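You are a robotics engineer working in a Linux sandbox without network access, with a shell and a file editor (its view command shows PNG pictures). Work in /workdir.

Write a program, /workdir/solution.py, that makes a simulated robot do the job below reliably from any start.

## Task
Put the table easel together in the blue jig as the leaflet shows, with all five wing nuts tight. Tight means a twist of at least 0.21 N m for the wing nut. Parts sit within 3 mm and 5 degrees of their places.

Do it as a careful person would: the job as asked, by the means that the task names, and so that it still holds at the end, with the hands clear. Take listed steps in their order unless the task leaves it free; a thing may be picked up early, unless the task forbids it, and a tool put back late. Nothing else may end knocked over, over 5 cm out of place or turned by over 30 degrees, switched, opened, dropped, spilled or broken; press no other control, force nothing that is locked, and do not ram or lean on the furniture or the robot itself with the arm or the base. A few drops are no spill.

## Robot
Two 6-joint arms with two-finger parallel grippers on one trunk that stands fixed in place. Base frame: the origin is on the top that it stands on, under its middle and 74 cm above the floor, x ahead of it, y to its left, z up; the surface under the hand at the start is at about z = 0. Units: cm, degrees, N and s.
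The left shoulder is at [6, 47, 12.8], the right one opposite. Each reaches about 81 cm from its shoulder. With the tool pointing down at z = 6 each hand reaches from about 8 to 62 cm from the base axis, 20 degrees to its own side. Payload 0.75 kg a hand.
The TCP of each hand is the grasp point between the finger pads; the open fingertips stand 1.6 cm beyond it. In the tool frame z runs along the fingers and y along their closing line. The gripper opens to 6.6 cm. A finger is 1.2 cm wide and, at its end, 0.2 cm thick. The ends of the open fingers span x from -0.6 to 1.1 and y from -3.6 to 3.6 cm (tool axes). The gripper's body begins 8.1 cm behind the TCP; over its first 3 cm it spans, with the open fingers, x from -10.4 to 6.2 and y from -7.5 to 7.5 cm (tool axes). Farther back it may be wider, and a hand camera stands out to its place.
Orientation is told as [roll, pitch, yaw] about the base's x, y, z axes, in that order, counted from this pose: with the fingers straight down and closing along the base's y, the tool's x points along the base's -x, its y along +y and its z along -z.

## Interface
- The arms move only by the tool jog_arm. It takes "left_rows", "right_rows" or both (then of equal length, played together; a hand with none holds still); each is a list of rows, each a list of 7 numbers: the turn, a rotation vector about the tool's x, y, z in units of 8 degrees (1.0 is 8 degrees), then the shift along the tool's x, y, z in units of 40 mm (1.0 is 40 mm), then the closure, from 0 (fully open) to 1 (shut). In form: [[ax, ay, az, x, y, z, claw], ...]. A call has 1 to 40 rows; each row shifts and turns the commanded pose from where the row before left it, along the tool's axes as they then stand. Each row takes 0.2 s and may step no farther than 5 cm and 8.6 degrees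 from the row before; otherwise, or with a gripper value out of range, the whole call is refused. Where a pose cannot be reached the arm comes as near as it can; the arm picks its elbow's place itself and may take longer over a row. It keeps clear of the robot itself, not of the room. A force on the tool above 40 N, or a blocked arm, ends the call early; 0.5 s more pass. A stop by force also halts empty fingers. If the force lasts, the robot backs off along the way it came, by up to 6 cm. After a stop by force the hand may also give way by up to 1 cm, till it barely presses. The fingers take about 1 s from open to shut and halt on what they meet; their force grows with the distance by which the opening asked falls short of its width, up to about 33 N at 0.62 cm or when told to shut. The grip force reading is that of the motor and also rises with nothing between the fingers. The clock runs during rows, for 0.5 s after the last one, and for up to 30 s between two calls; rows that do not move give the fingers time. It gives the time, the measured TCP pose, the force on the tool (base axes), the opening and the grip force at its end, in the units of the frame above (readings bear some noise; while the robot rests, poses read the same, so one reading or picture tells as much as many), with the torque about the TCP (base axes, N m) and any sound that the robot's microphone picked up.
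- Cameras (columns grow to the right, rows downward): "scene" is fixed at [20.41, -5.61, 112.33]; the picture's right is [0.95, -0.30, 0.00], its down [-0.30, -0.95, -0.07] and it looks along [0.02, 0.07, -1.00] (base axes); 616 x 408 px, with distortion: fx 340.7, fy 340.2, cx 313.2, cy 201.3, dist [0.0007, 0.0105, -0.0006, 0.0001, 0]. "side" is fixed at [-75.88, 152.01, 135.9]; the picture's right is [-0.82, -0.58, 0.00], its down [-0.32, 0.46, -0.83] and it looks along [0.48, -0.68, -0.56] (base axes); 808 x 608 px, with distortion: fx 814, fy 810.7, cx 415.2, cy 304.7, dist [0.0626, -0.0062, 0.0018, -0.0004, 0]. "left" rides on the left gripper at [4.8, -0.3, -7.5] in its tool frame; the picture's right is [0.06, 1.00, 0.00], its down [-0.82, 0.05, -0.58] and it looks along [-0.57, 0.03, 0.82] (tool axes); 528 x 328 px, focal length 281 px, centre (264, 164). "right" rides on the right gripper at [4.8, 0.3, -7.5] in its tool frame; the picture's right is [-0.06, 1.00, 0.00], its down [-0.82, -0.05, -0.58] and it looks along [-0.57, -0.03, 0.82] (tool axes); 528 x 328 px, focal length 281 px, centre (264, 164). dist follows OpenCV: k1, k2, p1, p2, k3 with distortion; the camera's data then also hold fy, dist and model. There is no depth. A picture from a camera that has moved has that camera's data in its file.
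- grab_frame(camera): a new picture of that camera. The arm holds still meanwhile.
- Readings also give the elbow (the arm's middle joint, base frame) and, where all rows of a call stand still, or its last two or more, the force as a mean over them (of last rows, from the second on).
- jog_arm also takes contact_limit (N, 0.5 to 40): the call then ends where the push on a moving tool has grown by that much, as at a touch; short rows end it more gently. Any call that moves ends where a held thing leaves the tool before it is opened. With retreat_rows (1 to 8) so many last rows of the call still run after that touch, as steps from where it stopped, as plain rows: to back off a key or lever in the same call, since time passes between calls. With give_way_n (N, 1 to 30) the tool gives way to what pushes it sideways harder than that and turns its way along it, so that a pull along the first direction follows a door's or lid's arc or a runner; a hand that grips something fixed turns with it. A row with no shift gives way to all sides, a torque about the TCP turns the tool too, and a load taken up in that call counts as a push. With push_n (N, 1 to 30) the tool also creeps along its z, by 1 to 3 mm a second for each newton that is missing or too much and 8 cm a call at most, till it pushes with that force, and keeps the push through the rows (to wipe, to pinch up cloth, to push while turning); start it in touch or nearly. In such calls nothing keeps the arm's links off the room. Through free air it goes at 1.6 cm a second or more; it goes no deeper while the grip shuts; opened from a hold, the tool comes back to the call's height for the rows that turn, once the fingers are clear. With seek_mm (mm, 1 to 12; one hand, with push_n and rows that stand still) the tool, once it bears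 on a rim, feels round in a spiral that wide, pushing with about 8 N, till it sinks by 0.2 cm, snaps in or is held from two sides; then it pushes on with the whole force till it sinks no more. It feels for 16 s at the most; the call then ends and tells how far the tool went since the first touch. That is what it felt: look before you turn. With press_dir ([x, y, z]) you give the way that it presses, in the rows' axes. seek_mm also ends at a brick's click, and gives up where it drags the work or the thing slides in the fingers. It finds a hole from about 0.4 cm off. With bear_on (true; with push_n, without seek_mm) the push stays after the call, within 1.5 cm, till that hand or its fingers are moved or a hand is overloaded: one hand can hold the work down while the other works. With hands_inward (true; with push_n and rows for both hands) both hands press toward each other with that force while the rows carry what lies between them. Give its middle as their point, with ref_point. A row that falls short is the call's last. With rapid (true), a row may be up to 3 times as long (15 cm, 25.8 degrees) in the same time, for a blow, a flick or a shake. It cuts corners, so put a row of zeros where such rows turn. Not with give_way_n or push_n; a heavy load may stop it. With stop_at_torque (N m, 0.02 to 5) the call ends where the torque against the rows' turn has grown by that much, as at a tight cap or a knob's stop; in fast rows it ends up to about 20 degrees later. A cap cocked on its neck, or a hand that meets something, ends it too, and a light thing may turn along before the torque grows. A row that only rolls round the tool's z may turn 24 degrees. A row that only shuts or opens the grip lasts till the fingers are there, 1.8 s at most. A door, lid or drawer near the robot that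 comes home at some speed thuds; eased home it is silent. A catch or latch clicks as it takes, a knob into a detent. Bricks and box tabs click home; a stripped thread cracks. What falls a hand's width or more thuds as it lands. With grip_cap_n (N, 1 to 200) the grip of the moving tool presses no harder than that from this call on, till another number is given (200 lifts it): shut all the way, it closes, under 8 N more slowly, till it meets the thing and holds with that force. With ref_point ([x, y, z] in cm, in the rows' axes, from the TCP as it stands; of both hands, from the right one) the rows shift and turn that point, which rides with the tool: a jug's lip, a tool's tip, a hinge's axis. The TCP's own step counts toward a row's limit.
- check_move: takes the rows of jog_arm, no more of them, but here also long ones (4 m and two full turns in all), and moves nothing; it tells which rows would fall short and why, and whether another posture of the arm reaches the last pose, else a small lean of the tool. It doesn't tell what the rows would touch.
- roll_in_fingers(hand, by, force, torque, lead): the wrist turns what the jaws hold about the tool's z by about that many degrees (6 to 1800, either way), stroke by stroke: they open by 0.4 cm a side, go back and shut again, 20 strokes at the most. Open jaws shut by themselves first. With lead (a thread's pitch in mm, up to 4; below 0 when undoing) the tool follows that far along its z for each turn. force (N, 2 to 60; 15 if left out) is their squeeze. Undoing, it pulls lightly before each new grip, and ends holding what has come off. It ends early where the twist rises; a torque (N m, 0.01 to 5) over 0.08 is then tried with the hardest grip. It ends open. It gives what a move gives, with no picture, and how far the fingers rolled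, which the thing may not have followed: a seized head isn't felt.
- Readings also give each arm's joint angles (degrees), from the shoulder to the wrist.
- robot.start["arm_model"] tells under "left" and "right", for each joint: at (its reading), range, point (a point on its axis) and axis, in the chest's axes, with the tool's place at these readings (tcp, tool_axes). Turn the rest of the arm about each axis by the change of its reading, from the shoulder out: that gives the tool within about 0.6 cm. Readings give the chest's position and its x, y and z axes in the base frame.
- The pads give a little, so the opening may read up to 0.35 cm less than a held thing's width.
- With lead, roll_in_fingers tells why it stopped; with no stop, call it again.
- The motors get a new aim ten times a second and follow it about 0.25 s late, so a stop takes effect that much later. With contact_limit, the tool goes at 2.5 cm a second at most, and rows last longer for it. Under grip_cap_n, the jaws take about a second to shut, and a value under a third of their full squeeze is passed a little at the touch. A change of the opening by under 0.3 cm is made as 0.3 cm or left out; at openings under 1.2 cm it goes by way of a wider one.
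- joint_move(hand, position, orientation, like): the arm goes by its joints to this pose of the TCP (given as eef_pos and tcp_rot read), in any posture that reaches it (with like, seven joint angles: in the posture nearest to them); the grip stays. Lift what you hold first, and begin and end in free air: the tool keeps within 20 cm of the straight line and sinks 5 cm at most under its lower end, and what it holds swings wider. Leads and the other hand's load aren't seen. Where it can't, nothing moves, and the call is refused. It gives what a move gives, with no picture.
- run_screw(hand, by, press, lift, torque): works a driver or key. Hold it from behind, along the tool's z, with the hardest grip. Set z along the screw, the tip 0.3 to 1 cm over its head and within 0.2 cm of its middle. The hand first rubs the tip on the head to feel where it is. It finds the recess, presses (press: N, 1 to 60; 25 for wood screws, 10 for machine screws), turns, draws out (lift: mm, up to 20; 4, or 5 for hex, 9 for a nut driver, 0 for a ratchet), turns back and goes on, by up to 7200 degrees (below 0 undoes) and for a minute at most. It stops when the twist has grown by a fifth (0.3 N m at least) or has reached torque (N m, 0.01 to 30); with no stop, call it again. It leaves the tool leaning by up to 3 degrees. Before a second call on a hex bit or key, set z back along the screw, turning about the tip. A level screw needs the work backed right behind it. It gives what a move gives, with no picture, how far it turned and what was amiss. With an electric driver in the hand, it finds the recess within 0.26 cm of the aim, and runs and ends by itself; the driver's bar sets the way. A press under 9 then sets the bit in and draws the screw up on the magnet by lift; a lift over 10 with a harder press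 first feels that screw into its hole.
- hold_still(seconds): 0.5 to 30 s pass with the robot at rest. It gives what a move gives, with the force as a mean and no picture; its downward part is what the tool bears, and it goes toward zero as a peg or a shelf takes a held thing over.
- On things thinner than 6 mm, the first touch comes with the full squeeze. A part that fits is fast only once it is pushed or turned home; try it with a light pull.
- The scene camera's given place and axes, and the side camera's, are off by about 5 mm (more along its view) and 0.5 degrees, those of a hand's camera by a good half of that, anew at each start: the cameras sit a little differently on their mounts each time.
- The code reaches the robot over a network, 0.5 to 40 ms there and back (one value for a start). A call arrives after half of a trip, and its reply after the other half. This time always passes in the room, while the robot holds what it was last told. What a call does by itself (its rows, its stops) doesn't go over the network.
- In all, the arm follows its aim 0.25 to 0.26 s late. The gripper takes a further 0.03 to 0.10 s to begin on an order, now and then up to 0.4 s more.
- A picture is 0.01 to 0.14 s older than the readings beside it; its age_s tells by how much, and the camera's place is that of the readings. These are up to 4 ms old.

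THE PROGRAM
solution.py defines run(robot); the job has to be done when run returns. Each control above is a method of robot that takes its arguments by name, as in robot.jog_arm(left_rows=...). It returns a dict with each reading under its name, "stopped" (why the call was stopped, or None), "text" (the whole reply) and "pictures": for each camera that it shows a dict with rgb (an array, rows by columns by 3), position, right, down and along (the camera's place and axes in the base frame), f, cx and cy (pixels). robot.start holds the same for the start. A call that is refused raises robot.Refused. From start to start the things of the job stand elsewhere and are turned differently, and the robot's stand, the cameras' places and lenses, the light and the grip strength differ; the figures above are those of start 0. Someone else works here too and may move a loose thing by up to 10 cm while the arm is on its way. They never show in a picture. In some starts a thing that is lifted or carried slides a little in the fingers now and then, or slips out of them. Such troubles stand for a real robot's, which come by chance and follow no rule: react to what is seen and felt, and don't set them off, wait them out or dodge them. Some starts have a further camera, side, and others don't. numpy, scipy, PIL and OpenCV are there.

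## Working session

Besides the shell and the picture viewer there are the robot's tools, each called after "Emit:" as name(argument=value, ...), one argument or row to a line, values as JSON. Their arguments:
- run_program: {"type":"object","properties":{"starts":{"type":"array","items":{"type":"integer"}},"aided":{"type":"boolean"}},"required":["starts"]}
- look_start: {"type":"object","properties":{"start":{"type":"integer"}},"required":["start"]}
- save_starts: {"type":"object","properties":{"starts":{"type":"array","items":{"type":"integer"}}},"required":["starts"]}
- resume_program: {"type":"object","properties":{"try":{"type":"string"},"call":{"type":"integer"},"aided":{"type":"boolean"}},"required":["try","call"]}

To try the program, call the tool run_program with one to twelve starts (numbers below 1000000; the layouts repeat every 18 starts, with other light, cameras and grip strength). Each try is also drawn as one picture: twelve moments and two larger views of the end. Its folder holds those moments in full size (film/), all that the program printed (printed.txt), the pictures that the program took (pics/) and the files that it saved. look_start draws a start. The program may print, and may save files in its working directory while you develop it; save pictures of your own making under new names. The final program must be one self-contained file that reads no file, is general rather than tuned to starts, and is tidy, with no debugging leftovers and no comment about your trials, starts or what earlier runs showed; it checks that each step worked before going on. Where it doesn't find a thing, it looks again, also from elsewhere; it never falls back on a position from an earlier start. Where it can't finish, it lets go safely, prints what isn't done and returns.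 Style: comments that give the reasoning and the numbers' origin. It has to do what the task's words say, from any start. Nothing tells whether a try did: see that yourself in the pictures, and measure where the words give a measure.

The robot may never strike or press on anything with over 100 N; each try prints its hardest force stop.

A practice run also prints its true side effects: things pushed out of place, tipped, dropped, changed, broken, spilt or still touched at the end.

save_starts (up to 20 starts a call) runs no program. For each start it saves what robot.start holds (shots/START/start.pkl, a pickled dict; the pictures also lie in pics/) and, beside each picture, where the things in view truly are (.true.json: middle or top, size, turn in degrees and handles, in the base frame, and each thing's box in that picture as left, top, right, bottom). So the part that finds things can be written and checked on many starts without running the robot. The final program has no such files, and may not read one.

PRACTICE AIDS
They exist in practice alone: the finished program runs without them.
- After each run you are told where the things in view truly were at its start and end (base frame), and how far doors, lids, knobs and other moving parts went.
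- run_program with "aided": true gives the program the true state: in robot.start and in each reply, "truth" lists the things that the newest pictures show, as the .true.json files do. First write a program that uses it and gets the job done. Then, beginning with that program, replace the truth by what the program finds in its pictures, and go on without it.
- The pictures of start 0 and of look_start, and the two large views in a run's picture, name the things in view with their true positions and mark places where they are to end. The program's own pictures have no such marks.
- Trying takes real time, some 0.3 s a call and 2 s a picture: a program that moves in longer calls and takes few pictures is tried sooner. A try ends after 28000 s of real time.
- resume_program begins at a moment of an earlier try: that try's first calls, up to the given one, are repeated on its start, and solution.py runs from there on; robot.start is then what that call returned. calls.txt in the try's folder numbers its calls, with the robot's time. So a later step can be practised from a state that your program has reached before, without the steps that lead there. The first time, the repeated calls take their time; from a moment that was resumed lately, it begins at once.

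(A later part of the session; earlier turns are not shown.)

```bash
cd /workdir && cat src/60_handle.py
```

```text
# ------------------------------------------------------------------ ways to hold things

WIDTH = {"ledge": 2.0, "head rail": 2.2, "leg": 2.0, "mast": 2.2, "prop": 1.8, "washer": 2 * WASHER_RADIUS, "nut": 2 * NUT_BODY}
CARRY = 8.8      # a carried part's underside stays this high: above the tallest stud with its nut
AROUND = np.arange(12) * 30 * DEG

# Pairs of points between which a small part can be pinched, with their costs. A nut goes best by its body or its wing
# tips, else by one wing, or from a wing's top to the body's foot; a finger between both wings would get wedged there.
NUT_PINCHES = [(0, (0, -NUT_BODY, 0.4), (0, NUT_BODY, 0.4)), (0, (-WING_TIP[0], 0, WING_TIP[1]), (WING_TIP[0], 0, WING_TIP[1]))]
NUT_PINCHES += [(cost, np.multiply(a, (s, 1, 1)), np.multiply(b, (s, 1, 1))) for s in (1, -1) for cost, a, b in (
    (2, (1.15, -0.12, 1.3), (1.15, 0.12, 1.3)), (2, (1.48, 0, 1.75), (-NUT_BODY, 0, 0)), (4, (1.2, 0, 1.75), (0.3, 0, 0)))]
WASHER_PINCHES = [(0, point, point * (-1, -1, 1)) for point in np.array(disc(0, 0.1, WASHER_RADIUS, 8)[:4])]


@dataclass(eq=False)
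class Hold:
    """One way to hold a part. G is the tool's pose in the part's frame; the lower the cost, the safer the hold."""
    G: np.ndarray
    width: float
    cost: float
    firm: bool = True            # whether the pads square the part up, so that its pose in the hand is known
    arm: Arm = None
    opening: float = OPEN        # of the fingers on their way down
    goal: np.ndarray = None      # the part's pose at the end of the move
    measured: bool = False       # whether a picture has shown the part in the fingers

    def plus(self, cost, **changes):
        return replace(self, cost=self.cost + cost, **changes)


def cheapest(holds):
    return min(holds, key=lambda hold: hold.cost, default=None)


def pinch(point, yaw, lean):
    """The tool pose with the pads over a point and their lowest corners at its height, the camera looking toward yaw.

    A negative lean (degrees, about the closing line) lowers the camera's side of the hand."""
    R = hanging(yaw) @ turn(Y * lean * DEG)
    T = pose(point - R @ (TIP_X - 0.48 * np.clip(lean / 40, -1, 1), 0, TIP), R)
    return raised(T, point[2] - app(T, FINGERTIP)[:, 2].min())


def holds_across(kind, places, yaws, leans):
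    """Holds across a rail or slat; the first place and an upright hand are best."""
    height = 1.9 if kind == "ledge" else 0.25      # clear of the jig's guides, or of what a slat lies on
    return [Hold(pinch(np.array([x, 0, height]), yaw, lean), WIDTH[kind], 0.1 * abs(x - places[0]) + (lean / 40) ** 2)
            for x in places for yaw in yaws for lean in leans]


def seating_holds(kind):
    """The holds in which a part can be put into its seat while the camera sees both."""
    if kind in ("ledge", "head rail"):
        # The first place puts a peg almost under the camera, where it shows the rail's place lengthwise best.
        places = np.array([1.5, 0, -1.5] if kind == "ledge" else [-2.5, -1, 1])
        return [hold for yaw, s in ((0, 1), (np.pi, -1)) for hold in holds_across(kind, s * places, (yaw,), (0, -10, 10, -20, 20, -30))]
    if kind in LONG_PARTS:
        places = (-10, -12, -8, -14) if kind == "prop" else (LEG_HOLE if kind == "leg" else MAST_HOLE) + np.array([2.5, 1.5, 4])
        return holds_across(kind, places, (0,), (0, -10, 10, -20))
    if kind == "washer":
        # On its stand the fingers can go down past it on both sides; elsewhere they go down to the ground.
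        return [Hold(pinch(Z * height, yaw, lean), WIDTH[kind], cost + (lean / 20) ** 2) for lean in (0, -8, 8, -15, 15)
                for height, yaws, cost in ((-0.3, (0, np.pi), 0), (0, AROUND, 1.5)) for yaw in yaws]
    # A nut is held by its body, with the wrist's axis through its wings, so that rolling the wrist turns it.
    holds = []
    for yaw in (0, np.pi):
        for lean in (0, -4, 4, -7, 7, -10, 10, -13, 13):
            T = pinch(np.zeros(3), yaw, lean)
            holds.append(Hold(moved(T, -app(T, (0.1, 0, TIP - 1)) * (1, 1, 0)), WIDTH[kind], (lean / 8) ** 2 + 3 * (abs(lean) > 10)))
    return holds


def shifting_holds(part, ground):
    """Any holds that will do for laying a part somewhere else as it is."""
    if part.kind in LONG_PARTS and tilt(part.T) < 45:
        return holds_across(part.kind, part.shape.middle[0] + np.array([0, -3, 3, -6, 6, -9]), (0, np.pi), (0, -15, 15, -30))
    if part.kind in LONG_PARTS:
        # A rail on its side is taken by its top and bottom faces, beside its middle peg.
        body = part.shape.solids[0]
        flat = pose(body.middle, turn(X * -90 * DEG * np.sign(part.T[2, 1])))
        return [Hold(flat @ pinch(np.array([x, 0, z]), yaw, lean), 2 * body.middle[2], 0.1 * abs(x) + z + 1 + (lean / 40) ** 2)
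                for x in (-2.2, 2.2, -4, 4) for z in (-0.7, -0.3, 0.1, 0.4) for yaw in (0, np.pi) for lean in (0, -15, 15)]
    holds, rises = [], (0, 0.3, 0.6, BOARD)      # beside a board, one finger may have to stay above it
    for cost, *ends in NUT_PINCHES if part.kind == "nut" else WASHER_PINCHES:
        a, b = app(part.T, ends)
        width = norm((b - a)[:2])
        # The pads are 1 cm wide, so they may be turned until each end lies 0.3 cm off their middle.
        for half, skew, rise, lean in product((-1, 1), (0, -1, 1), rises, (0, -15, 15, 22, -30, 30)):
            if abs(b[2] - a[2]) < 0.45 * width and (rise == 0 or ground + rise < min(a[2], b[2]) + 0.1):
                yaw = heading(b - a) + half * np.pi / 2 + skew * min(0.6 / width, 25 * DEG)
                T = pinch(np.r_[(a + b)[:2] / 2, ground + rise], yaw, lean)
                holds.append(Hold(inv(part.T) @ T, width, cost + abs(skew) + 2 * rise + (lean / 30) ** 2, False))
    # The last resort, close to an arm's foot or a wall, is to catch any end of it; that at least turns it.
    for yaw, off in product(np.arange(36) * 10 * DEG, (0, 0.4, 0.8, 1.2)):
        along, line = turn(Z * yaw)[:, :2].T
        spread = (part.corners - part.middle) @ line
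        for rise, lean in product(rises[::3], (12, 22, 32, -20, -40)):
            point = part.middle + line * (spread.max() + spread.min()) / 2 + along * off * np.sign(lean)
            wedged = abs(line @ part.T[:3, 2]) > 0.8 and abs((point - part.middle) @ part.T[:3, 0]) < 0.7
            if not wedged and ground + rise < part.middle[2] + 0.3:
                T = pinch(np.r_[point[:2], ground + rise], yaw, lean)
                holds.append(Hold(inv(part.T) @ T, np.ptp(spread), 7 + 3 * off + 2 * rise, False))
    return holds


def righting_holds(part, ground, leans=(0, 15, 25, 30, 35, -15, -30, -40, -46, -52)):
    """Holds along the x axis of a part that lies on its side, about which the hand can then swing it upright.

    The gripper's body lets the hand lean by 35 degrees to one side and by 55 to the other."""
    if part.kind != "nut":
        foot = Z * (part.shape.solids[0].corners[:, 2].max() + 0.22)
        return [Hold(pinch(foot, yaw, lean), 0.5, (lean / 60) ** 2, False)
                for yaw in (np.pi / 2, -np.pi / 2) for lean in (30, 40, 45, -40, -48, -55)]
    point, yaw = np.r_[app(part.T, Z * WING_TIP[1])[:2], ground], heading(np.cross(part.T[:3, 0], Z))
    return [Hold(inv(part.T) @ pinch(point, yaw + swing, lean), 2 * WING_TIP[0], (lean / 40) ** 2, False)
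            for swing in (0, np.pi) for lean in leans]


# ------------------------------------------------------------------ moving things

class Hands(Bench):
    def __init__(self, robot):
        super().__init__(robot)
        self.part = self.hold = None      # what is being worked on, and how it is held
        self.taken_at = None              # the tool's pose when it last closed on a part
        self.mishaps = []                 # such poses that did not work out

    # -------------------------------------------------------------- planning

    def with_arms(self, holds):
        return [replace(hold, arm=arm) for hold in holds for arm in self.arms]

    def strain(self, hold, places, lift=3):
        """How awkward the hold is with the part at each of a stack of places, and up to lift above them."""
        poses = places @ hold.G
        strain = hold.arm.strain(poses, hold.width + 1.2)
        k = np.flatnonzero(strain < np.inf)
        strain[k[hold.arm.strain(raised(poses[k], lift), hold.width + 1.2, 2) == np.inf]] = np.inf
        return strain

    def takes(self, part, holds):
        """The best of the holds for taking the part where it lies, each with an opening that its neighbours allow."""
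        found, relief = [], Relief(self.world(part))
        for hold in sorted(holds, key=lambda hold: hold.cost):
            T = part.T @ hold.G
            if found and hold.cost > found[0].cost + 3:
                break
            if norm(T[:2, 3] - SHOULDER[hold.arm.side][:2]) > 75 or relief.headroom(app(T, both_fingers(LOWER_BLADE, hold.width))) < -0.12:
                continue
            for play, margin, cost in ((1.8, 0.4, 0), (1.2, 0.4, 0.3), (1.2, 0.2, 0.8), (0.8, 0.2, 1.3), (0.8, 0, 2.5)):
                if relief.headroom(app(T, both_fingers(LOWER_BLADE, hold.width + play)), margin) > -0.12:
                    cost += self.strain(hold, part.T[None])[0]
                    cost += sum(norm(gap(T, other) * (1, 1, 1, 8, 8, 8)) < 1.5 for other in self.mishaps)
                    found += [hold.plus(cost, opening=hold.width + play)] * int(cost < np.inf)
                    break
        return sorted(found, key=lambda hold: hold.cost)[:12]

    def delivers(self, holds, goals, costs, lift=3):
        """Those of the holds that can bring the part to one of the goals, each with its best goal."""
        totals = [costs + self.strain(hold, goals, lift) for hold in holds]
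        return [hold.plus(total.min(), goal=goals[total.argmin()]) for hold, total in zip(holds, totals) if total.min() < np.inf]

    def berths(self, part, relief):
        """Level poses (cost, pose) of a long part's middle where it is borne on both sides and has nothing in its way."""
        low, high = part.shape.corners.min(0) - part.shape.middle, part.shape.corners.max(0) - part.shape.middle
        own = np.array(box(np.arange(low[0] - 1.5, high[0] + 1.5, 0.4), np.linspace(low[1] - 1.5, high[1] + 1.5, 9), (0,)))
        spread = np.minimum(0.25 * (high - low), 3)[:2]
        places = [(0, 0), (-19, 0), (-21, 0)] + [(x, s * y) for x in (0, 6, -6) for y in (25, 30, 35, 40) for s in (1, -1)]
        for x, y in places:
            for yaw in (90, -90) if y == 0 else (0, 90, 180, -90):
                T = self.jig.T @ level(x, y, 0, yaw * DEG)
                heights = relief.under(app(T, own))
                bearing = own[heights > heights.max() - 0.15, :2]
                if (bearing.min(0) < -spread).all() and (bearing.max(0) > spread).all() and self.room.on_table(app(T, own)).all():
                    yield norm(T[:3, 3] - part.middle) / 40, raised(T, heights.max())

    def clearings(self, part, relief, arms):
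        """Level poses (cost, pose) for a small part on flat ground in reach of all the arms.

        The best have room for it to tumble and for a leaning hand, and lie at an easy reach."""
        points = Plan((8, -50), (55, 50), 2).at(0).reshape(-1, 3)
        points[:, 2] = relief.under(points)
        reach = np.max([norm(points[:, :2] - SHOULDER[arm.side][:2]) for arm in arms], 0)
        drops, bumps = ([abs(relief.under(points, s * r) - points[:, 2]) > 0.1 for r in radii]
                        for s, radii in ((-1, (1.8, 3)), (1, (2.4, 4, 6))))
        walled = 1 - self.room.open_at(points[:, None] + np.array(disc(0, 6, 13))).mean(1)
        way = norm(points - part.middle)
        cost = drops[1] + 1.0 * bumps[1] + 0.5 * bumps[2] + 4 * walled + ((reach - 34) / 20) ** 2 + way / 40
        cost[drops[0] | bumps[0] | (relief.under(points, 4) > points[:, 2] + 2.6) | ~self.room.on_table(points + 3 * X) | (way < 3)] = np.inf
        return [(cost[k], level(*points[k], yaw)) for k in np.argsort(cost)[:50] for yaw in AROUND if cost[k] < np.inf]

    def best_shift(self, part, holds, stances, onward=()):
        """The cheapest hold, with its goal, for laying a part down elsewhere in one of the stances (cost, turn).

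        If there are onward holds, the part must then lie so that one of those can take it."""
        relief, found = Relief(self.world(part)), []
        stances = [(cost, pose(-R @ part.shape.middle * (1, 1, 0) - Z * (part.shape.corners @ R.T)[:, 2].min(), R))
                   for cost, R in stances]
        for arm in self.arms:
            own = self.takes(part, [replace(hold, arm=arm) for hold in holds])
            spots = own and list(self.berths(part, relief) if part.kind in LONG_PARTS else
                                 self.clearings(part, relief, [arm, min(onward, key=lambda hold: (hold.cost, hold.arm is not arm)).arm] if onward else [arm]))
            if spots:
                costs, goals = map(np.array, zip(*((a + b, spot @ stance) for a, spot in spots for b, stance in stances)))
                if onward:
                    costs += np.min([hold.cost + self.strain(hold, goals) for hold in onward], 0)
                found += self.delivers(own, goals, costs)
        return cheapest(found)

    def plan_shift(self, part, onward, enough):
        """How to bring a part nearer to being taken to its seat: stand it up, hand it over or lay it in the open.

        It is stood up at once if that costs less than enough."""
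        ground = min(part.corners[:, 2].min(), Relief(self.world(part)).under(part.middle, 0.4))
        if tilt(part.T) < 25:
            holds = shifting_holds(part, ground) + (seating_holds(part.kind) if part.kind == "nut" else [])
            return self.best_shift(part, holds, [(0, np.eye(3))], onward) or self.best_shift(part, holds, [(0, np.eye(3))])
        # Let go at up to 50 degrees, a nut rights itself; the ledge at up to 28.
        rests = (0, 15, 25, 32, 39) if part.kind == "nut" else (0, 10, 18)
        stances = [((rest / 25) ** 2, turn(X * rest * DEG * np.sign(part.T[2, 1]))) for rest in rests]
        hold = self.best_shift(part, righting_holds(part, ground), stances) if abs(part.T[2, 0]) < 0.25 else None
        if hold and hold.cost < enough:
            return hold
        # Laid in the open first, it is easier to stand up.
        holds = shifting_holds(part, ground)
        as_it_is = [(0, turn(Z * -heading(part.T[:3, 0])) @ part.T[:3, :3] if part.kind == "nut" else
                     turn(X * 90 * DEG * np.sign(part.T[2, 1])))]
        easy = self.with_arms([replace(hold, cost=0) for hold in righting_holds(part, ground, (30, -46))])
        rough = self.best_shift(part, holds, as_it_is, easy) or self.best_shift(part, holds, as_it_is)
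        return hold if hold and not (rough and rough.cost + 3 < hold.cost) else rough

    def plan_push(self, part):
        """How shut fingers can push a small part 5 cm toward open ground: (cost, arm, the tool's first pose, the way)."""
        relief, plans = Relief(self.world(part)), []
        ground = min(part.corners[:, 2].min(), relief.under(part.middle, 0.4))
        leans = [(0, Z * 0)] + [(lean / 30, turn(Z * yaw) @ X * lean * DEG) for lean in (14, 28) for yaw in AROUND]
        costs, axes = map(np.array, zip(*((cost, hanging(yaw, lean)) for cost, lean in leans for yaw in AROUND)))
        tips = app(pose(np.zeros((len(axes), 3)), axes), both_fingers(FINGERTIP, 0))
        for way, back, rise in product(disc(0, 0, 5, 24), (1.3, 1.8, 2.3), (0.1, 0.5)):
            track = part.middle + np.outer(np.linspace(0.3, 1, 6), way)
            if (relief.under(track, 0.8) > part.middle[2]).any() or not self.room.on_table(track).all():
                continue
            crowded = ((relief.under(track[-1] + disc(0, 0, 3)) > ground + 0.3).mean()
                       + 3 * (~self.room.open_at(track[-1] + disc(0, 0, 10))).mean())
            point = np.r_[part.middle[:2] - unit(np.array(way[:2])) * back, ground + rise]
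            poses = pose(point - np.c_[tips.mean(1)[:, :2], tips[..., 2].min(1)], axes)
            blades = app(poses, both_fingers(LOWER_BLADE, 0))
            free = (self.room.relief.headroom(blades, 0.2) > 0) & (relief.headroom(blades + way, 0.2) > 0)
            for arm in self.arms if free.any() else ():
                total = costs[free] + sum(arm.strain(pose(shift) @ poses[free], 0) for shift in (Z * 0, Z * 3, way))
                plans.append((total.min() + 10 * crowded + back + 2 * rise, arm, poses[free][total.argmin()], np.array(way)))
        return min((plan for plan in plans if plan[0] < np.inf), key=lambda plan: plan[0], default=None)

    # -------------------------------------------------------------- doing

    def push(self, part, arm, T, way):
        self.use(arm).gape = 0
        arm.travel(raised(T, 4), CARRY + 3)
        short = arm.sink(T, 0.5, 0.12)
        note("pushing", part, short=short, way=way, lean=180 - tilt(T), miss=arm.miss(T))
        if short > 0.55:
            raise Trouble(f"the fingers do not get down behind the {part.kind}")
        arm.follow([arm.nudged(way * share + Z * arm.pressed) for share in np.linspace(0.1, 1, 10)])
        arm.withdraw(3)
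        part.T = moved(part.T, way * 0.7)

    def pick(self, part, hold):
        arm, small = self.use(hold.arm), part.kind not in LONG_PARTS
        self.taken_at = part.T @ hold.G
        arm.gape = hold.opening
        arm.travel(raised(self.taken_at, 4.5), CARRY + 3)
        if not self.refit(arm.see(), part):
            self.forget(part)
            raise Trouble(f"the {part.kind} is no longer where it was")
        T = part.T @ hold.G
        # Small parts lie so low that the fingers go down until they touch the ground.
        grounded = small and Relief(self.world(part)).headroom(app(T, both_fingers(FINGERTIP, hold.opening))) < 0.15
        short = arm.sink(raised(T, -0.35 * grounded), 0.5 + 0.2 * grounded, 0.12 if small else 0.2) - 0.35 * grounded
        if short > 0.55:
            raise Trouble(f"the fingers met something {short:.1f} cm too high beside the {part.kind}")
        arm.grip(0, arm.pressed)
        note("gripped", part, short=short, opening=arm.opening, miss=arm.miss(T), pressed=arm.pressed, F=arm.force[2])
        # The pads give by up to 0.35 cm.
        if not (hold.width - 0.45 < arm.opening < hold.width + 0.2 if hold.firm else arm.opening > 0.06):
            raise Trouble(f"the fingers did not close on the {part.kind}")
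        # The pads turn the part square to themselves and take it to the middle; the rest stays as it was.
        slip = gap(inv(T) @ raised(arm.T, -short * grounded), np.eye(4))
        hold.G = hold.G @ moved(np.eye(4), slip * (1, 0, 1, 0, 1, 0))
        self.forget(part)
        self.hold, self.taken_at = hold, arm.T
        arm.withdraw(3)

    def carry(self, goal):
        """Bring the held part to goal, low over everything else."""
        arm, there = self.hold.arm, goal @ self.hold.G
        load = app(inv(self.hold.G), self.part.shape.corners)
        height = CARRY + max(T[2, 3] - app(T, load)[:, 2].min() for T in (arm.T, there))
        arm.travel(there, height, load, 2.5)

    def let_go(self, lift=3):
        hold, self.hold = self.hold, None
        self.part.T = hold.arm.T @ inv(hold.G)
        hold.arm.grip(max(hold.arm.opening + 1.3, hold.opening * (not hold.firm)))
        hold.arm.withdraw(lift)

    def lay(self, goal):
        """Put the held part down at goal. One that is to right itself is let go just short of the ground."""
        arm, part = self.hold.arm, self.part
        self.carry(raised(goal, 2))
        beyond = 0.2 if self.hold.firm else -0.05
        short = arm.sink(raised(goal, -beyond) @ self.hold.G, 0.2, 0.3)
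        note("laid", part, short=short - beyond, pressed=arm.pressed, opening=arm.opening, F=arm.force[2])
        self.let_go()
        part.T = raised(part.T, beyond - short)
        if tilt(goal) < 45 and abs(goal[2, 0]) < 0.01:
            part.T = level(*part.T[:2, 3], part.corners[:, 2].min(), heading(part.T[:3, 0]))
        self.loose.append(part)

    def fetch(self, kind, goals):
        """Take a part of this kind in a hold that can bring it to one of the goals, after shifting it if need be."""
        onward = self.delivers(self.with_arms(seating_holds(kind)), np.array(goals), 0, 2.5 if kind == "nut" else 4)
        if not onward:
            raise Trouble(f"no hand reaches the {kind}'s seat")
        self.part = self.locate(kind, [T[:3, 3] for T in self.mishaps])
        # After each shift the planning is content with less, or it might shift the part to and fro for ever.
        for enough in np.arange(4, 14, 1.5):
            part = self.part
            direct = cheapest(self.takes(part, onward)) if tilt(part.T) < 25 else None
            will_do = direct and direct.cost < enough + max(0, cheapest(onward).cost - 1.5)
            shift = None if will_do else self.plan_shift(part, onward, enough)
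            hold = direct if direct and not (shift and shift.cost < direct.cost) else shift
            failures = sum(norm(T[:2, 3] - part.middle[:2]) < 2.5 for T in self.mishaps)
            push = kind not in LONG_PARTS and (not hold or hold.cost + 3 * failures > 9.5) and self.plan_push(part)
            self.taken_at = part.T
            if push:
                self.push(part, *push[1:])
            elif hold:
                note("plan" if hold is direct else "shift", part, arm=hold.arm.side, cost=hold.cost, at=hold.G[:3, 3], lean=180 - tilt(part.T @ hold.G), then=180 - tilt(hold.goal @ hold.G), rest=tilt(hold.goal), to=app(hold.goal, part.shape.middle), w=hold.width, open=hold.opening)
                self.pick(part, hold)
                if hold is direct:
                    return
                self.lay(hold.goal)
            else:
                raise Trouble(f"no hand can take the {kind} as it lies")
            self.last_seen[kind] = part.T[:3, 3]
            self.part = self.examine(part) if kind == "nut" else self.locate_washer() if kind == "washer" else part
            if not self.part:
                raise Trouble("the nut has rolled away")
        raise Trouble(f"the {kind} does not come to lie as it should")

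    def feel_hold(self, view):
        """Measure how the part sits between the fingers. The pads fix it across; it may have slid or tipped along them."""
        hold, part = self.hold, self.part
        spin = 5 if part.kind == "nut" else 0.7
        tips = 2 if part.kind in LONG_PARTS else 4
        rated = []
        for wide in (1, 3):
            part.T = view.tool @ inv(hold.G)
            radii = (12, 8, 6, 4, 3, 2) if part.kind in LONG_PARTS else (8, 6, 4, 3, 2, 2)
            fit = Fit([(view, part)], self.world(), (0.3 * wide, 0.05, 0.15 * wide, 0.7, tips * wide, spin),
                      (24, 18) * (wide > 1) + radii, view.tool[:3, :3])
            note("held", part, view, fit, marks=fit.marks, G=gap(inv(view.tool) @ part.T, inv(hold.G)))
            rated.append((fit.score - 0.025 * wide, part.T))
            if fit.score > (0.7 if part.kind in LONG_PARTS else 0.43):
                break
        rating, part.T = max(rated, key=lambda entry: entry[0])
        # Over a ground of its own colour a part shows too few edges to be measured; the last measure then stands.
        if rating > 0.4:
            shift = find_hole(view, part) if part.kind in ("leg", "mast") else 0
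            hold.G, hold.measured = pose(-X * shift) @ inv(part.T) @ view.tool, True
        part.T = view.tool @ inv(hold.G)
        if rating < 0.25 and not hold.measured:
            raise Trouble(f"the {part.kind} does not sit in the fingers as it should")

    def sighted(self, T, view):
        """Where a view shows a pose T that is given in the jig's frame."""
        step = self.sight_jig(view, [self.part])
        if step is None:
            raise Trouble("the jig is no longer where it was")
        return step @ self.jig.T @ T

    def aimed(self, seat):
        """The tool pose that puts the held part in its seat (a pose in the jig's frame), by a new picture of both."""
        view = self.hold.arm.see()
        self.feel_hold(view)
        return self.sighted(seat, view) @ self.hold.G

    def is_home(self, seat):
        """Check by a picture what the hand's height cannot tell: a nut may stand beside its stud, a slat's far end on top of one."""
        if self.part.kind not in ("nut", "leg", "mast"):
            return True
        off = (self.aimed(seat) @ inv(self.hold.G) - self.part.T)[:3, 3]
        note("home?", self.part, off=off, tr=tr(self.part.kind, self.part.middle))
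        return norm(off[:2]) < 0.15 if self.part.kind == "nut" else norm(off) < 1.1

    def set_down(self, seat, depth):
        """Lower the held part into its seat; depth is how far it sinks once it meets its studs or guides."""
        arm, kind = self.hold.arm, self.part.kind
        rail, nut = kind in ("ledge", "head rail"), kind == "nut"
        self.carry(raised(self.jig.T @ seat, depth + 2.6))
        # The pictures are least sure along the pads, so later tries feel to either side by what the bevels take in.
        for k, side in enumerate((0, 1, -1, 2, -2, 0)):
            arm.sink(raised(self.aimed(seat), depth + 1), 0, 0.3)
            T = self.aimed(seat)
            T = moved(T, unit(T[:3, 0] * (1, 1, 0)) * side * (0.22 if rail else 0 if nut else 0.09))
            if not arm.reaches(T, arm.opening, 1):
                break
            short = arm.sink(raised(T, -0.2), depth + 0.2, 0.09 if kind in LONG_PARTS else 0.07, 7 if rail else 4) - 0.2
            note("lowered", self.part, short=short, miss=arm.miss(T), force=arm.force, pressed=arm.pressed)
            # A rail with one end on a guide is only 0.35 cm too high in its middle.
            if short < (0.22 + 0.03 * k if rail else 0.5) and self.is_home(seat):
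                return
            arm.withdraw(depth + 3.2 - short)
        raise Trouble(f"the {kind} does not go into its seat")

    def put_back(self):
        """Lay what is still in the fingers back where it was taken or, failing that, on what is under it."""
        for back in (True, False):
            if not self.hold:
                return
            arm, part = self.hold.arm, self.part
            part.T = arm.T @ inv(self.hold.G)
            try:
                arm.grip(0)
                if arm.opening < 0.06:
                    return
                arm.withdraw(2)
                self.lay(self.taken_at @ inv(self.hold.G) if back else raised(part.T, -self.room.relief.headroom(part.corners)))
            except Trouble as trouble:
                print(f"Trouble with putting the {part.kind} back: {trouble}.")

    def recover(self):
        """After a mishap: put back what is still held, free the hands, and look at the place afresh."""
        if self.taken_at is not None:
            self.mishaps.append(self.taken_at)
        self.put_back()
        place = (self.part or self.jig).middle
        if self.part:
            self.last_seen[self.part.kind] = place
        self.free_hands()
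        self.review(*self.round_view(place))

    def free_hands(self):
        self.part = self.hold = self.taken_at = None
        for arm in self.busy:
            arm.grip(min(OPEN, max(arm.gape, arm.opening + 1.2)))
            arm.withdraw(3)
```

```bash
cd /workdir && cat src/50_look.py src/10_space.py
```

```text
# ------------------------------------------------------------------ keeping track of things

LONG_PARTS = {"ledge": 1, "head rail": 1, "leg": 2, "mast": 1, "prop": 1}


class Bench:
    """Both arms, and what is known of the things around them."""

    def __init__(self, robot):
        self.jig, self.built, self.loose, self.boards = None, [], [], []
        self.room = Room(self.world)
        self.right, self.left = self.arms = [Arm(robot, side, self.room) for side in ("right", "left")]
        self.busy = set(self.arms)
        self.last_seen = {}

    def world(self, but=None):
        return [thing for thing in [self.jig] + self.built + self.loose + self.boards if thing and thing is not but]

    def forget(self, thing):
        self.loose = [other for other in self.loose if other is not thing]

    def use(self, arm):
        """Send the other arm out of the way, to a place over its own side of the table."""
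        for other in self.busy - {arm}:
            s = np.sign(SHOULDER[other.side][1])
            other.travel(pose((30, s * 36, 24), hanging(-s * 20 * DEG)), 20)
        self.busy = {arm} - {None}
        return arm

    def onlooker(self, point):
        """The arm on a point's side of the table, ready to look; near the middle, the one that is at work."""
        arm = max(self.arms, key=lambda arm: point[1] * np.sign(SHOULDER[arm.side][1]) + 12 * (arm in self.busy))
        self.use(arm).gape = OPEN
        return arm

    # -------------------------------------------------------------- the jig

    def calibrate(self, arm):
        """Look at the jig from six sides, to find the errors of this arm's joints and camera. The right arm comes first."""
        self.use(arm).grip(OPEN)
        known, s = arm is self.left, np.sign(SHOULDER[arm.side][1])
        arm.offsets, arm.shift = np.zeros(6), np.zeros(3)
        middle = np.array([30, -4, PLATE])
        views = [arm.glance(middle, 36, arm.bearing(middle) + next(arm.whims), row=130)]
        arm.calibrate_mount(views)
        seen = find_jig(views[0])
        fit = Fit([(views[0], seen)], [], (2, 2, 2, 4, 4, 4), (20, 16, 12, 10, 8, 6, 4, 3, 2, 2))
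        if fit.score < 0.4:
            raise Trouble(f"the {arm.side} camera does not find the jig")
        sightings = [arm.sighting(views[0], seen, fit)]
        if not known:
            self.jig = Thing("jig", seen.T)
        arm.calibrate_joints(sightings, self.jig, known)
        for x, y, distance, swing, pitch, roll in ((7, 5, 21, -55, 0, 0), (6, -2, 24, 10, -20, 0), (-7, -4, 23, -25, 0, 20),
                                                   (-7, 6, 20, 60, 0, 0), (0, 6, 24, 140, 15, -15)):
            if not known:
                self.room.jig = self.jig.T[:2, 3]
            point = app(self.jig.T, (x, s * y, 2))
            views.append(arm.glance(point, distance, arm.bearing(point) - s * swing * DEG, pitch, roll))
            seen = Thing("jig", self.jig.T)
            fit = Fit([(views[-1], seen)], [], (1, 1, 1, 2, 2, 2), (14, 10, 8, 6, 4, 3, 2, 2))
            if fit.score > 0.5:
                sightings.append(arm.sighting(views[-1], seen, fit))
                arm.calibrate_joints(sightings, self.jig, known)
        arm.calibrate_mount(views)
        misfit = arm.calibrate_joints(sightings, self.jig, known)
        note("calibrated", n=len(sightings), misfit=misfit, jig=self.jig.T[:2, 3])
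        # The misfit is in standard deviations.
        if len(sightings) < 4 or misfit > 2.5:
            raise Trouble(f"the {arm.side} camera's views of the jig do not agree")

    def sight_jig(self, view, others=(), anywhere=False):
        """The rigid step that takes the jig, with all that is built in it, to where this view shows it; None if it does not.

        The step is mostly this posture's share of the calibration error. One too
        large for that means that the jig has slid, and its place is updated."""
        group, rated = [self.jig] + self.built, []
        near, far = ((0.15, 0.15, 0.1, 0.1, 0.1, 0.3), (8, 6, 4, 3, 2, 2)), ((1, 1, 0.1, 0.1, 0.1, 3), (24, 20, 14, 10, 6, 4, 3, 2))
        # A wider search finds false matches more easily, so it has to fit clearly better.
        for handicap, (doubt, radii) in ((0, near), (0.1, far), (0.25, far))[:2 + anywhere]:
            start = find_jig(view).T @ inv(self.jig.T) if handicap > 0.1 else np.eye(4)
            seen = [Thing(thing.kind, start @ thing.T) for thing in group]
            fit = Fit([(view, thing) for thing in seen], seen + self.loose + self.boards + list(others), doubt, radii)
            rated.append((fit.score * min(1, fit.count / (20 + 300 * handicap)) - handicap, fit.count, seen[0].T))
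            if rated[-1][0] > 0.55:
                break
        rating, count, T = max(rated, key=lambda entry: entry[0])
        if rating < 0.55 and not anywhere: note("jig", None, view, r=np.array([r[0] for r in rated]), n=count, moved=gap(T, self.jig.T))
        if rating < 0.3:
            return None
        flat = level(*T[:2, 3], 0, heading(T[:3, 0]))
        if count > 100 and rating > 0.4 and norm(app(flat, self.jig.shape.corners) - self.jig.corners).max() > 0.5:
            slide = flat @ inv(self.jig.T)
            note("JIG SLID", None, view, r=rating, n=count, by=gap(flat, self.jig.T))
            for thing in group:
                thing.T = slide @ thing.T
        return T @ inv(self.jig.T)

    def align(self, views, others=(), anywhere=False):
        """Correct the views' poses by the jig where they show it."""
        placed = []
        for view in views:
            step = self.sight_jig(view, others, anywhere)
            placed += [] if step is None else [(view, inv(step @ self.jig.T) @ view.T)]
        for view, T in placed:
            view.T = self.jig.T @ T

    # -------------------------------------------------------------- from afar

    def overview(self, arm, points, yaws):
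        """Far pictures of these points, and the plan of the table round them."""
        self.use(arm).gape = OPEN
        views = [arm.glance((*point, 2), 38, yaw, 12, row=60) for point, yaw in zip(points, yaws)]
        if arm.cast is None:
            # Most of what an overview shows is grey board and grey-green table.
            arm.cast = np.median([np.median(view.tones[view.open, 1]) for view in views])
            for view in views:
                view.cast = arm.cast
        return views, Plan(np.min(points, 0) - 23, np.max(points, 0) + 23, 0.25, self.room)

    def side_view(self, arm):
        s = np.sign(SHOULDER[arm.side][1])
        points = [self.room.jig + (1 + 6 * (-1) ** k, s * (24.5 + 7 * k)) for k in range(4)]
        return self.overview(arm, points, [-s * 90 * DEG] * 4)

    def round_view(self, point):
        arm = self.onlooker(point)
        views, plan = self.overview(arm, [point[:2]] * 3, arm.bearing(point) + np.array([-60, 0, 60]) * DEG + next(arm.whims))
        if norm(point - self.jig.middle) < 22:
            self.align(views, anywhere=True)
        return views, plan

    def survey(self, arm, board, kinds):
        """Find a board and the parts that lie on an arm's side."""
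        views, plan = self.side_view(arm)
        if all(thing.kind != board for thing in self.boards):
            self.boards += filter(None, [find_board(board, plan, views, self.world())])
        self.review(views, plan, kinds)

    def lacking(self, kinds):
        return [kind for kind in kinds if sum(thing.kind == kind for thing in self.built + self.loose) < LONG_PARTS[kind]]

    def review(self, views, plan, kinds=LONG_PARTS):
        """Bring the map up to date: drop what is no longer where it was, and take in what is new."""
        for part in [thing for thing in self.loose if plan.covers(thing.middle) and thing.kind != "washer"]:
            seen = Thing(part.kind, part.T)
            rating = rate_long(seen, views, self.world(part)) if part.kind in LONG_PARTS else 0
            if part.kind in LONG_PARTS: note("still?", part, rating=rating, moved=norm(seen.corners - part.corners).max())
            if rating < 0.4 or norm(seen.corners - part.corners).max() > 1.2:
                self.forget(part)
        tried = []
        while self.lacking(kinds) and len(tried) < 8:
            places = [(share, place) for share, place in find_oblongs(self.lacking(kinds), plan, views, self.world())
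                      if share > 0.3 and all(norm(place[:2, 3] - other[:2, 3]) > 1.5 for other in tried)]
            if not places:
                break
            tried.append(places[0][1])
            note("oblong", None, views[len(tried) % len(views)], share=float(places[0][0]), p=tried[-1][:3, 3], yaw=heading(tried[-1][:3, 0]) / DEG)
            self.identify(tried[-1], self.lacking(kinds))
        self.add_lumps(plan, views)

    def add_lumps(self, plan, views):
        """Warm patches that are neither a known thing nor a rim of one count as lumps."""
        known = [thing for thing in self.built + self.loose if thing.kind in ("nut", "lump")]
        lumps = [lump for lump in find_lumps(plan, views, self.world())
                 if all(norm(lump.middle[:2] - other.middle[:2]) > 2.1 for other in known)]
        if lumps: note("lumps", at=" ".join("%.0f,%.0f,%.0f" % tuple(lump.T[:3, 3]) for lump in lumps))
        self.loose += lumps

    # -------------------------------------------------------------- from near

    def close_views(self, point, distance, yaw, spread, pitch, row):
        """Two pictures of a point, from either side of yaw; none if the camera cannot get there."""
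        arm = self.onlooker(point)
        yaw = arm.bearing(point) if yaw is None else min(
            yaw + np.arange(-2, 3) * np.pi, key=lambda either: abs(either - arm.bearing(point)))
        try:
            views = [arm.glance(point, distance, yaw + s * spread * DEG, pitch, row=row, floor=10) for s in (-1, 1)]
        except Unreachable:
            return []
        for board in self.boards:
            seen = Thing(board.kind, board.T)
            fit = Fit([(view, seen) for view in views], self.world(board), (0.4, 0.4, 0.01, 0.02, 0.02, 1), (10, 8, 6, 4, 3, 2))
            if fit.count > 30 and fit.score > 0.4:
                board.T = seen.T
        return views

    def identify(self, place, kinds):
        """Find out which long part lies on an oblong and which way round, with its length across the pictures."""
        views = self.close_views(place[:3, 3], 24, heading(place[:3, 1]), 25, 5, 90)
        rated = []
        for slack in (1, 10):
            rated += [(rate_long(part, views, self.world(), slack) - slack / 100, part)
                      for kind in kinds for part in long_guesses(kind, place, self.room.relief) if views]
            rating, part = max(rated, key=lambda entry: entry[0], default=(0, None))
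            if rating > 0.7:
                break
        if rating > 0.55:
            self.loose.append(part)
        if views: note("is", part, views[0], p=part.middle, tilt=tilt(part.T), all=" ".join("%s%.2f" % (t.kind[:3], r) for r, t in sorted(rated, key=lambda e: -e[0])[:4]), second=dump(views[1]))

    def examine(self, thing):
        """The wing nut that lies at or near a thing's place, which it replaces in the map; or None."""
        self.forget(thing)
        views = self.close_views(thing.middle, 17, None, 50, -8, 130)
        if not views:
            return None
        plan = Plan(thing.middle[:2] - 7, thing.middle[:2] + 7, 0.25, self.room)
        self.loose = [other for other in self.loose if other.kind != "lump" or norm(other.middle - thing.middle) > 5]
        nut = find_nut(thing.middle, views, self.world())
        self.loose += filter(None, [nut])
        self.add_lumps(plan, views)
        dump(views[1])
        return nut

    def locate_washer(self):
        """Look on its stand or where it last was, then ever farther from there."""
        for washer in [thing for thing in self.loose if thing.kind == "washer"]:
            self.forget(washer)
        board = next((thing for thing in self.boards if thing.kind == "rail board"), self.jig)
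        first = self.last_seen.get("washer", app(board.T, STAND))
        grid = first * (1, 1, 0) + np.array(box(np.arange(-4, 5) * 11, np.arange(-7, 8) * 11, (0,)))
        for point in sorted(grid[self.room.on_table(grid)], key=lambda point: norm(point - first))[:30]:
            point[2] = self.room.relief.under(point, 0.6)
            views = self.close_views(point, 20, None, 40, 0, 100)
            found = [find_washer(view, point, 7, self.world()) for view in views]
            if found: note("washer?", found[0][1], views[0], scores=np.array([f[0] for f in found]), a=found[0][1].middle, b=found[1][1].middle, second=dump(views[1]))
            if found and min(score for score, _ in found) > 0.5 and norm(found[0][1].middle - found[1][1].middle) < 0.8:
                washer = Thing("washer", level(*(found[0][1].T + found[1][1].T)[:3, 3] / 2, heading(board.T[:3, 0])))
                self.loose.append(washer)
                off = (washer.middle - app(board.T, STAND)) * (1, 1, 0)
                if norm(off) < 1.5 and "washer" not in self.last_seen:
                    # Untouched, it marks its stand's place better than the board's far edges do.
                    board.T, washer.T[2, 3] = moved(board.T, off), STAND[2]
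                return washer
        raise Trouble("the washer is nowhere to be seen")

    def locate(self, kind, avoid):
        """A loose part of this kind, the nearest to the jig first but last those at places to avoid."""
        if kind == "washer":
            return self.locate_washer()

        def remoteness(thing):
            # A lump on the jig is most often a rim of what is built there.
            doubtful = thing.kind == "lump" and thing.T[2, 3] > PLATE - 0.1
            return norm(thing.middle - self.jig.middle) + 150 * doubtful + 100 * sum(norm((thing.middle - place)[:2]) < 2.5 for place in avoid)

        front = app(self.jig.T, (-14, 0, 0))
        for search in (None, lambda: self.side_view(self.right), lambda: self.round_view(self.jig.middle),
                       lambda: self.round_view(front), lambda: self.side_view(self.left)):
            if search:
                self.review(*search())
            for _ in range(5):
                parts = [thing for thing in self.loose if thing.kind == kind or (thing.kind, kind) == ("lump", "nut")]
                part = min(parts, key=remoteness, default=None)
                if part is None or (search is None and part.kind == "lump" and part.T[2, 3] > PLATE - 0.1):
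                    break
                part = self.examine(part) if kind == "nut" else part
                if part:
                    return part
        raise Trouble(f"no {kind} is to be seen")

    def refit(self, view, part):
        """Correct a loose part's place by a picture from just above it. Gives whether it is there."""
        world, before = self.world(part), part.middle
        if part.kind == "washer":
            score, seen = find_washer(view, part.T[:3, 3], 0.6, world)
            part.T = moved(part.T, (seen.middle - before) * (1, 1, 0))
            note("hover", part, view, score=score, moved=part.middle - before)
            return score > 0.4
        if part.kind == "nut":
            # Its wings are so thin that their edges are told apart only once the silhouette is in place.
            window = Window(view, before, world)
            area, shift = window.match(part.shape, part.T[:3, :3])
            part.T = moved(part.T, view.point(view.pixel(before + shift @ window.axes), before[2]) - before)
            fit = Fit([(view, part)], world, (0.1, 0.1, 0.01, 0.1, 0.1, 4), (5, 4, 3, 2, 2))
            note("hover", part, view, fit, area=area, moved=part.middle - before)
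            return area > 1 and fit.score > 0.3
        fit = Fit([(view, part)], world, (0.5, 0.5, 0.08, 0.4, 0.4, 2), (20, 14, 10, 6, 4, 3, 2, 2))
        note("hover", part, view, fit, marks=fit.marks, moved=part.middle - before)
        return fit.score > 0.45
from copy import copy
from dataclasses import dataclass, replace
from itertools import cycle, product

import cv2
import numpy as np
from scipy.optimize import least_squares
from scipy.spatial import ConvexHull

# ------------------------------------------------------------------ poses
# A pose is a 4 x 4 matrix; lengths are in cm, angles in radians.

X, Y, Z = np.eye(3)
DEG = np.pi / 180


def turn(v):
    """The rotation matrix of a rotation vector."""
    return cv2.Rodrigues(np.asarray(v, float))[0]


def about(axis, angle):
    """The rotation matrix about axis 0, 1 or 2 for an angle; or a stack of them, for an array of angles."""
    R, i, j = np.zeros(np.shape(angle) + (3, 3)), (axis + 1) % 3, (axis + 2) % 3
    R[..., axis, axis] = 1
    R[..., i, i] = R[..., j, j] = np.cos(angle)
    R[..., j, i], R[..., i, j] = np.sin(angle), -np.sin(angle)
    return R


def turn_of(R):
    """The rotation vector of a rotation matrix."""
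    v = np.array([R[2, 1] - R[1, 2], R[0, 2] - R[2, 0], R[1, 0] - R[0, 1]]) / 2
    cos = (np.trace(R[:3, :3]) - 1) / 2
    if cos < -0.9:
        return cv2.Rodrigues(np.ascontiguousarray(R[:3, :3]))[0].ravel()
    return v / np.sinc(np.arctan2(norm(v), cos) / np.pi)


def norm(v):
    return np.linalg.norm(v, axis=-1)


def unit(v):
    return v / (norm(v)[..., None] + 1e-12)


def pose(p=(0, 0, 0), R=np.eye(3)):
    T = np.zeros(np.shape(p)[:-1] + (4, 4))
    T[..., :3, :3], T[..., :3, 3], T[..., 3, 3] = R, p, 1
    return T


def level(x, y, z, yaw=0.0):
    return pose((x, y, z), turn(Z * yaw))


def inv(T):
    return pose(-T[:3, :3].T @ T[:3, 3], T[:3, :3].T)


def app(T, points):
    """The points as placed by a pose, or by each of a stack of poses."""
    return np.asarray(points) @ np.swapaxes(T[..., :3, :3], -1, -2) + (T[:3, 3] if T.ndim == 2 else T[:, None, :3, 3])


def moved(T, step, pivot=None):
    """T shifted by step[:3] and turned by step[3:] about a pivot (its origin if none)."""
    pivot = T[:3, 3] if pivot is None else pivot
    R = turn(step[3:]) if len(step) > 3 else np.eye(3)
    return pose(R @ (T[:3, 3] - pivot) + pivot + step[:3], R @ T[:3, :3])


def raised(T, height):
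    return pose(Z * height) @ T


def gap(A, B):
    """The step that moved() needs to take pose B to pose A."""
    return np.r_[A[:3, 3] - B[:3, 3], turn_of(A[:3, :3] @ B[:3, :3].T)]


def heading(v):
    return np.arctan2(v[..., 1], v[..., 0])


def tilt(T):
    """The angle in degrees between a pose's z axis and the vertical."""
    return np.arccos(np.clip(T[2, 2], -1, 1)) / DEG


# ------------------------------------------------------------------ kinematics
# Link lengths and joint ranges are those of robot.start["arm_model"]. Joint
# angles are counted alike on both arms here, the elbow's from square. The
# functions also take stacks of postures or poses, which the planning needs.

DOWN = np.diag([-1.0, 1.0, -1.0])        # the tool's axes at roll, pitch, yaw = 0
FLANGE = turn(Y * -90 * DEG) @ DOWN
SHOULDER = {"left": np.array([6, 47, 12.8]), "right": np.array([6, -47, 12.8])}
UPPER_ARM, FOREARM, HAND = np.array([6.0, 0, 30]), 30.0, 19.975
LOWEST = np.array([-175, -104, -65, -120, 12, -175]) * DEG
HIGHEST = np.array([175, 70, 88, 120, 126, 175]) * DEG


def elbow_of(side, q):
    return SHOULDER[side] + about(2, q[..., 0]) @ about(1, q[..., 1]) @ UPPER_ARM


def tool_of(side, q):
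    fore = about(2, q[..., 0]) @ about(1, q[..., 1] + q[..., 2])
    hand = fore @ about(0, q[..., 3]) @ about(1, q[..., 4]) @ about(0, q[..., 5])
    return pose(elbow_of(side, q) + fore[..., 0] * FOREARM + hand[..., 0] * HAND, hand @ FLANGE)


def joints_of(side, T):
    """Joint angles, elbow up. Out of reach the elbow comes out straight, beyond its range."""
    hand = T[..., :3, :3] @ FLANGE.T
    wrist = T[..., :3, 3] - hand[..., 0] * HAND - SHOULDER[side]
    upper = norm(UPPER_ARM)
    bend = np.arccos(np.clip((norm(wrist) ** 2 - upper ** 2 - FOREARM ** 2) / (2 * upper * FOREARM), -1, 1))
    rise = np.arctan2(wrist[..., 2], norm(wrist[..., :2])) + np.arctan2(FOREARM * np.sin(bend), upper + FOREARM * np.cos(bend))
    shoulder = np.arctan2(UPPER_ARM[2], UPPER_ARM[0]) - rise
    M = np.moveaxis(about(1, rise - bend) @ about(2, -heading(wrist)) @ hand, (-2, -1), (0, 1))
    return np.stack([heading(wrist), shoulder, bend - rise - shoulder, np.arctan2(M[1, 0], -M[2, 0]),
                     np.arccos(np.clip(M[0, 0], -1, 1)), np.arctan2(M[0, 1], M[0, 2])], -1)


def hanging(yaw, lean=(0, 0, 0)):
    """Tool axes with the fingers down and the camera looking toward yaw, then leant by a rotation vector."""
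    return turn(lean) @ turn(Z * yaw) @ DOWN
```

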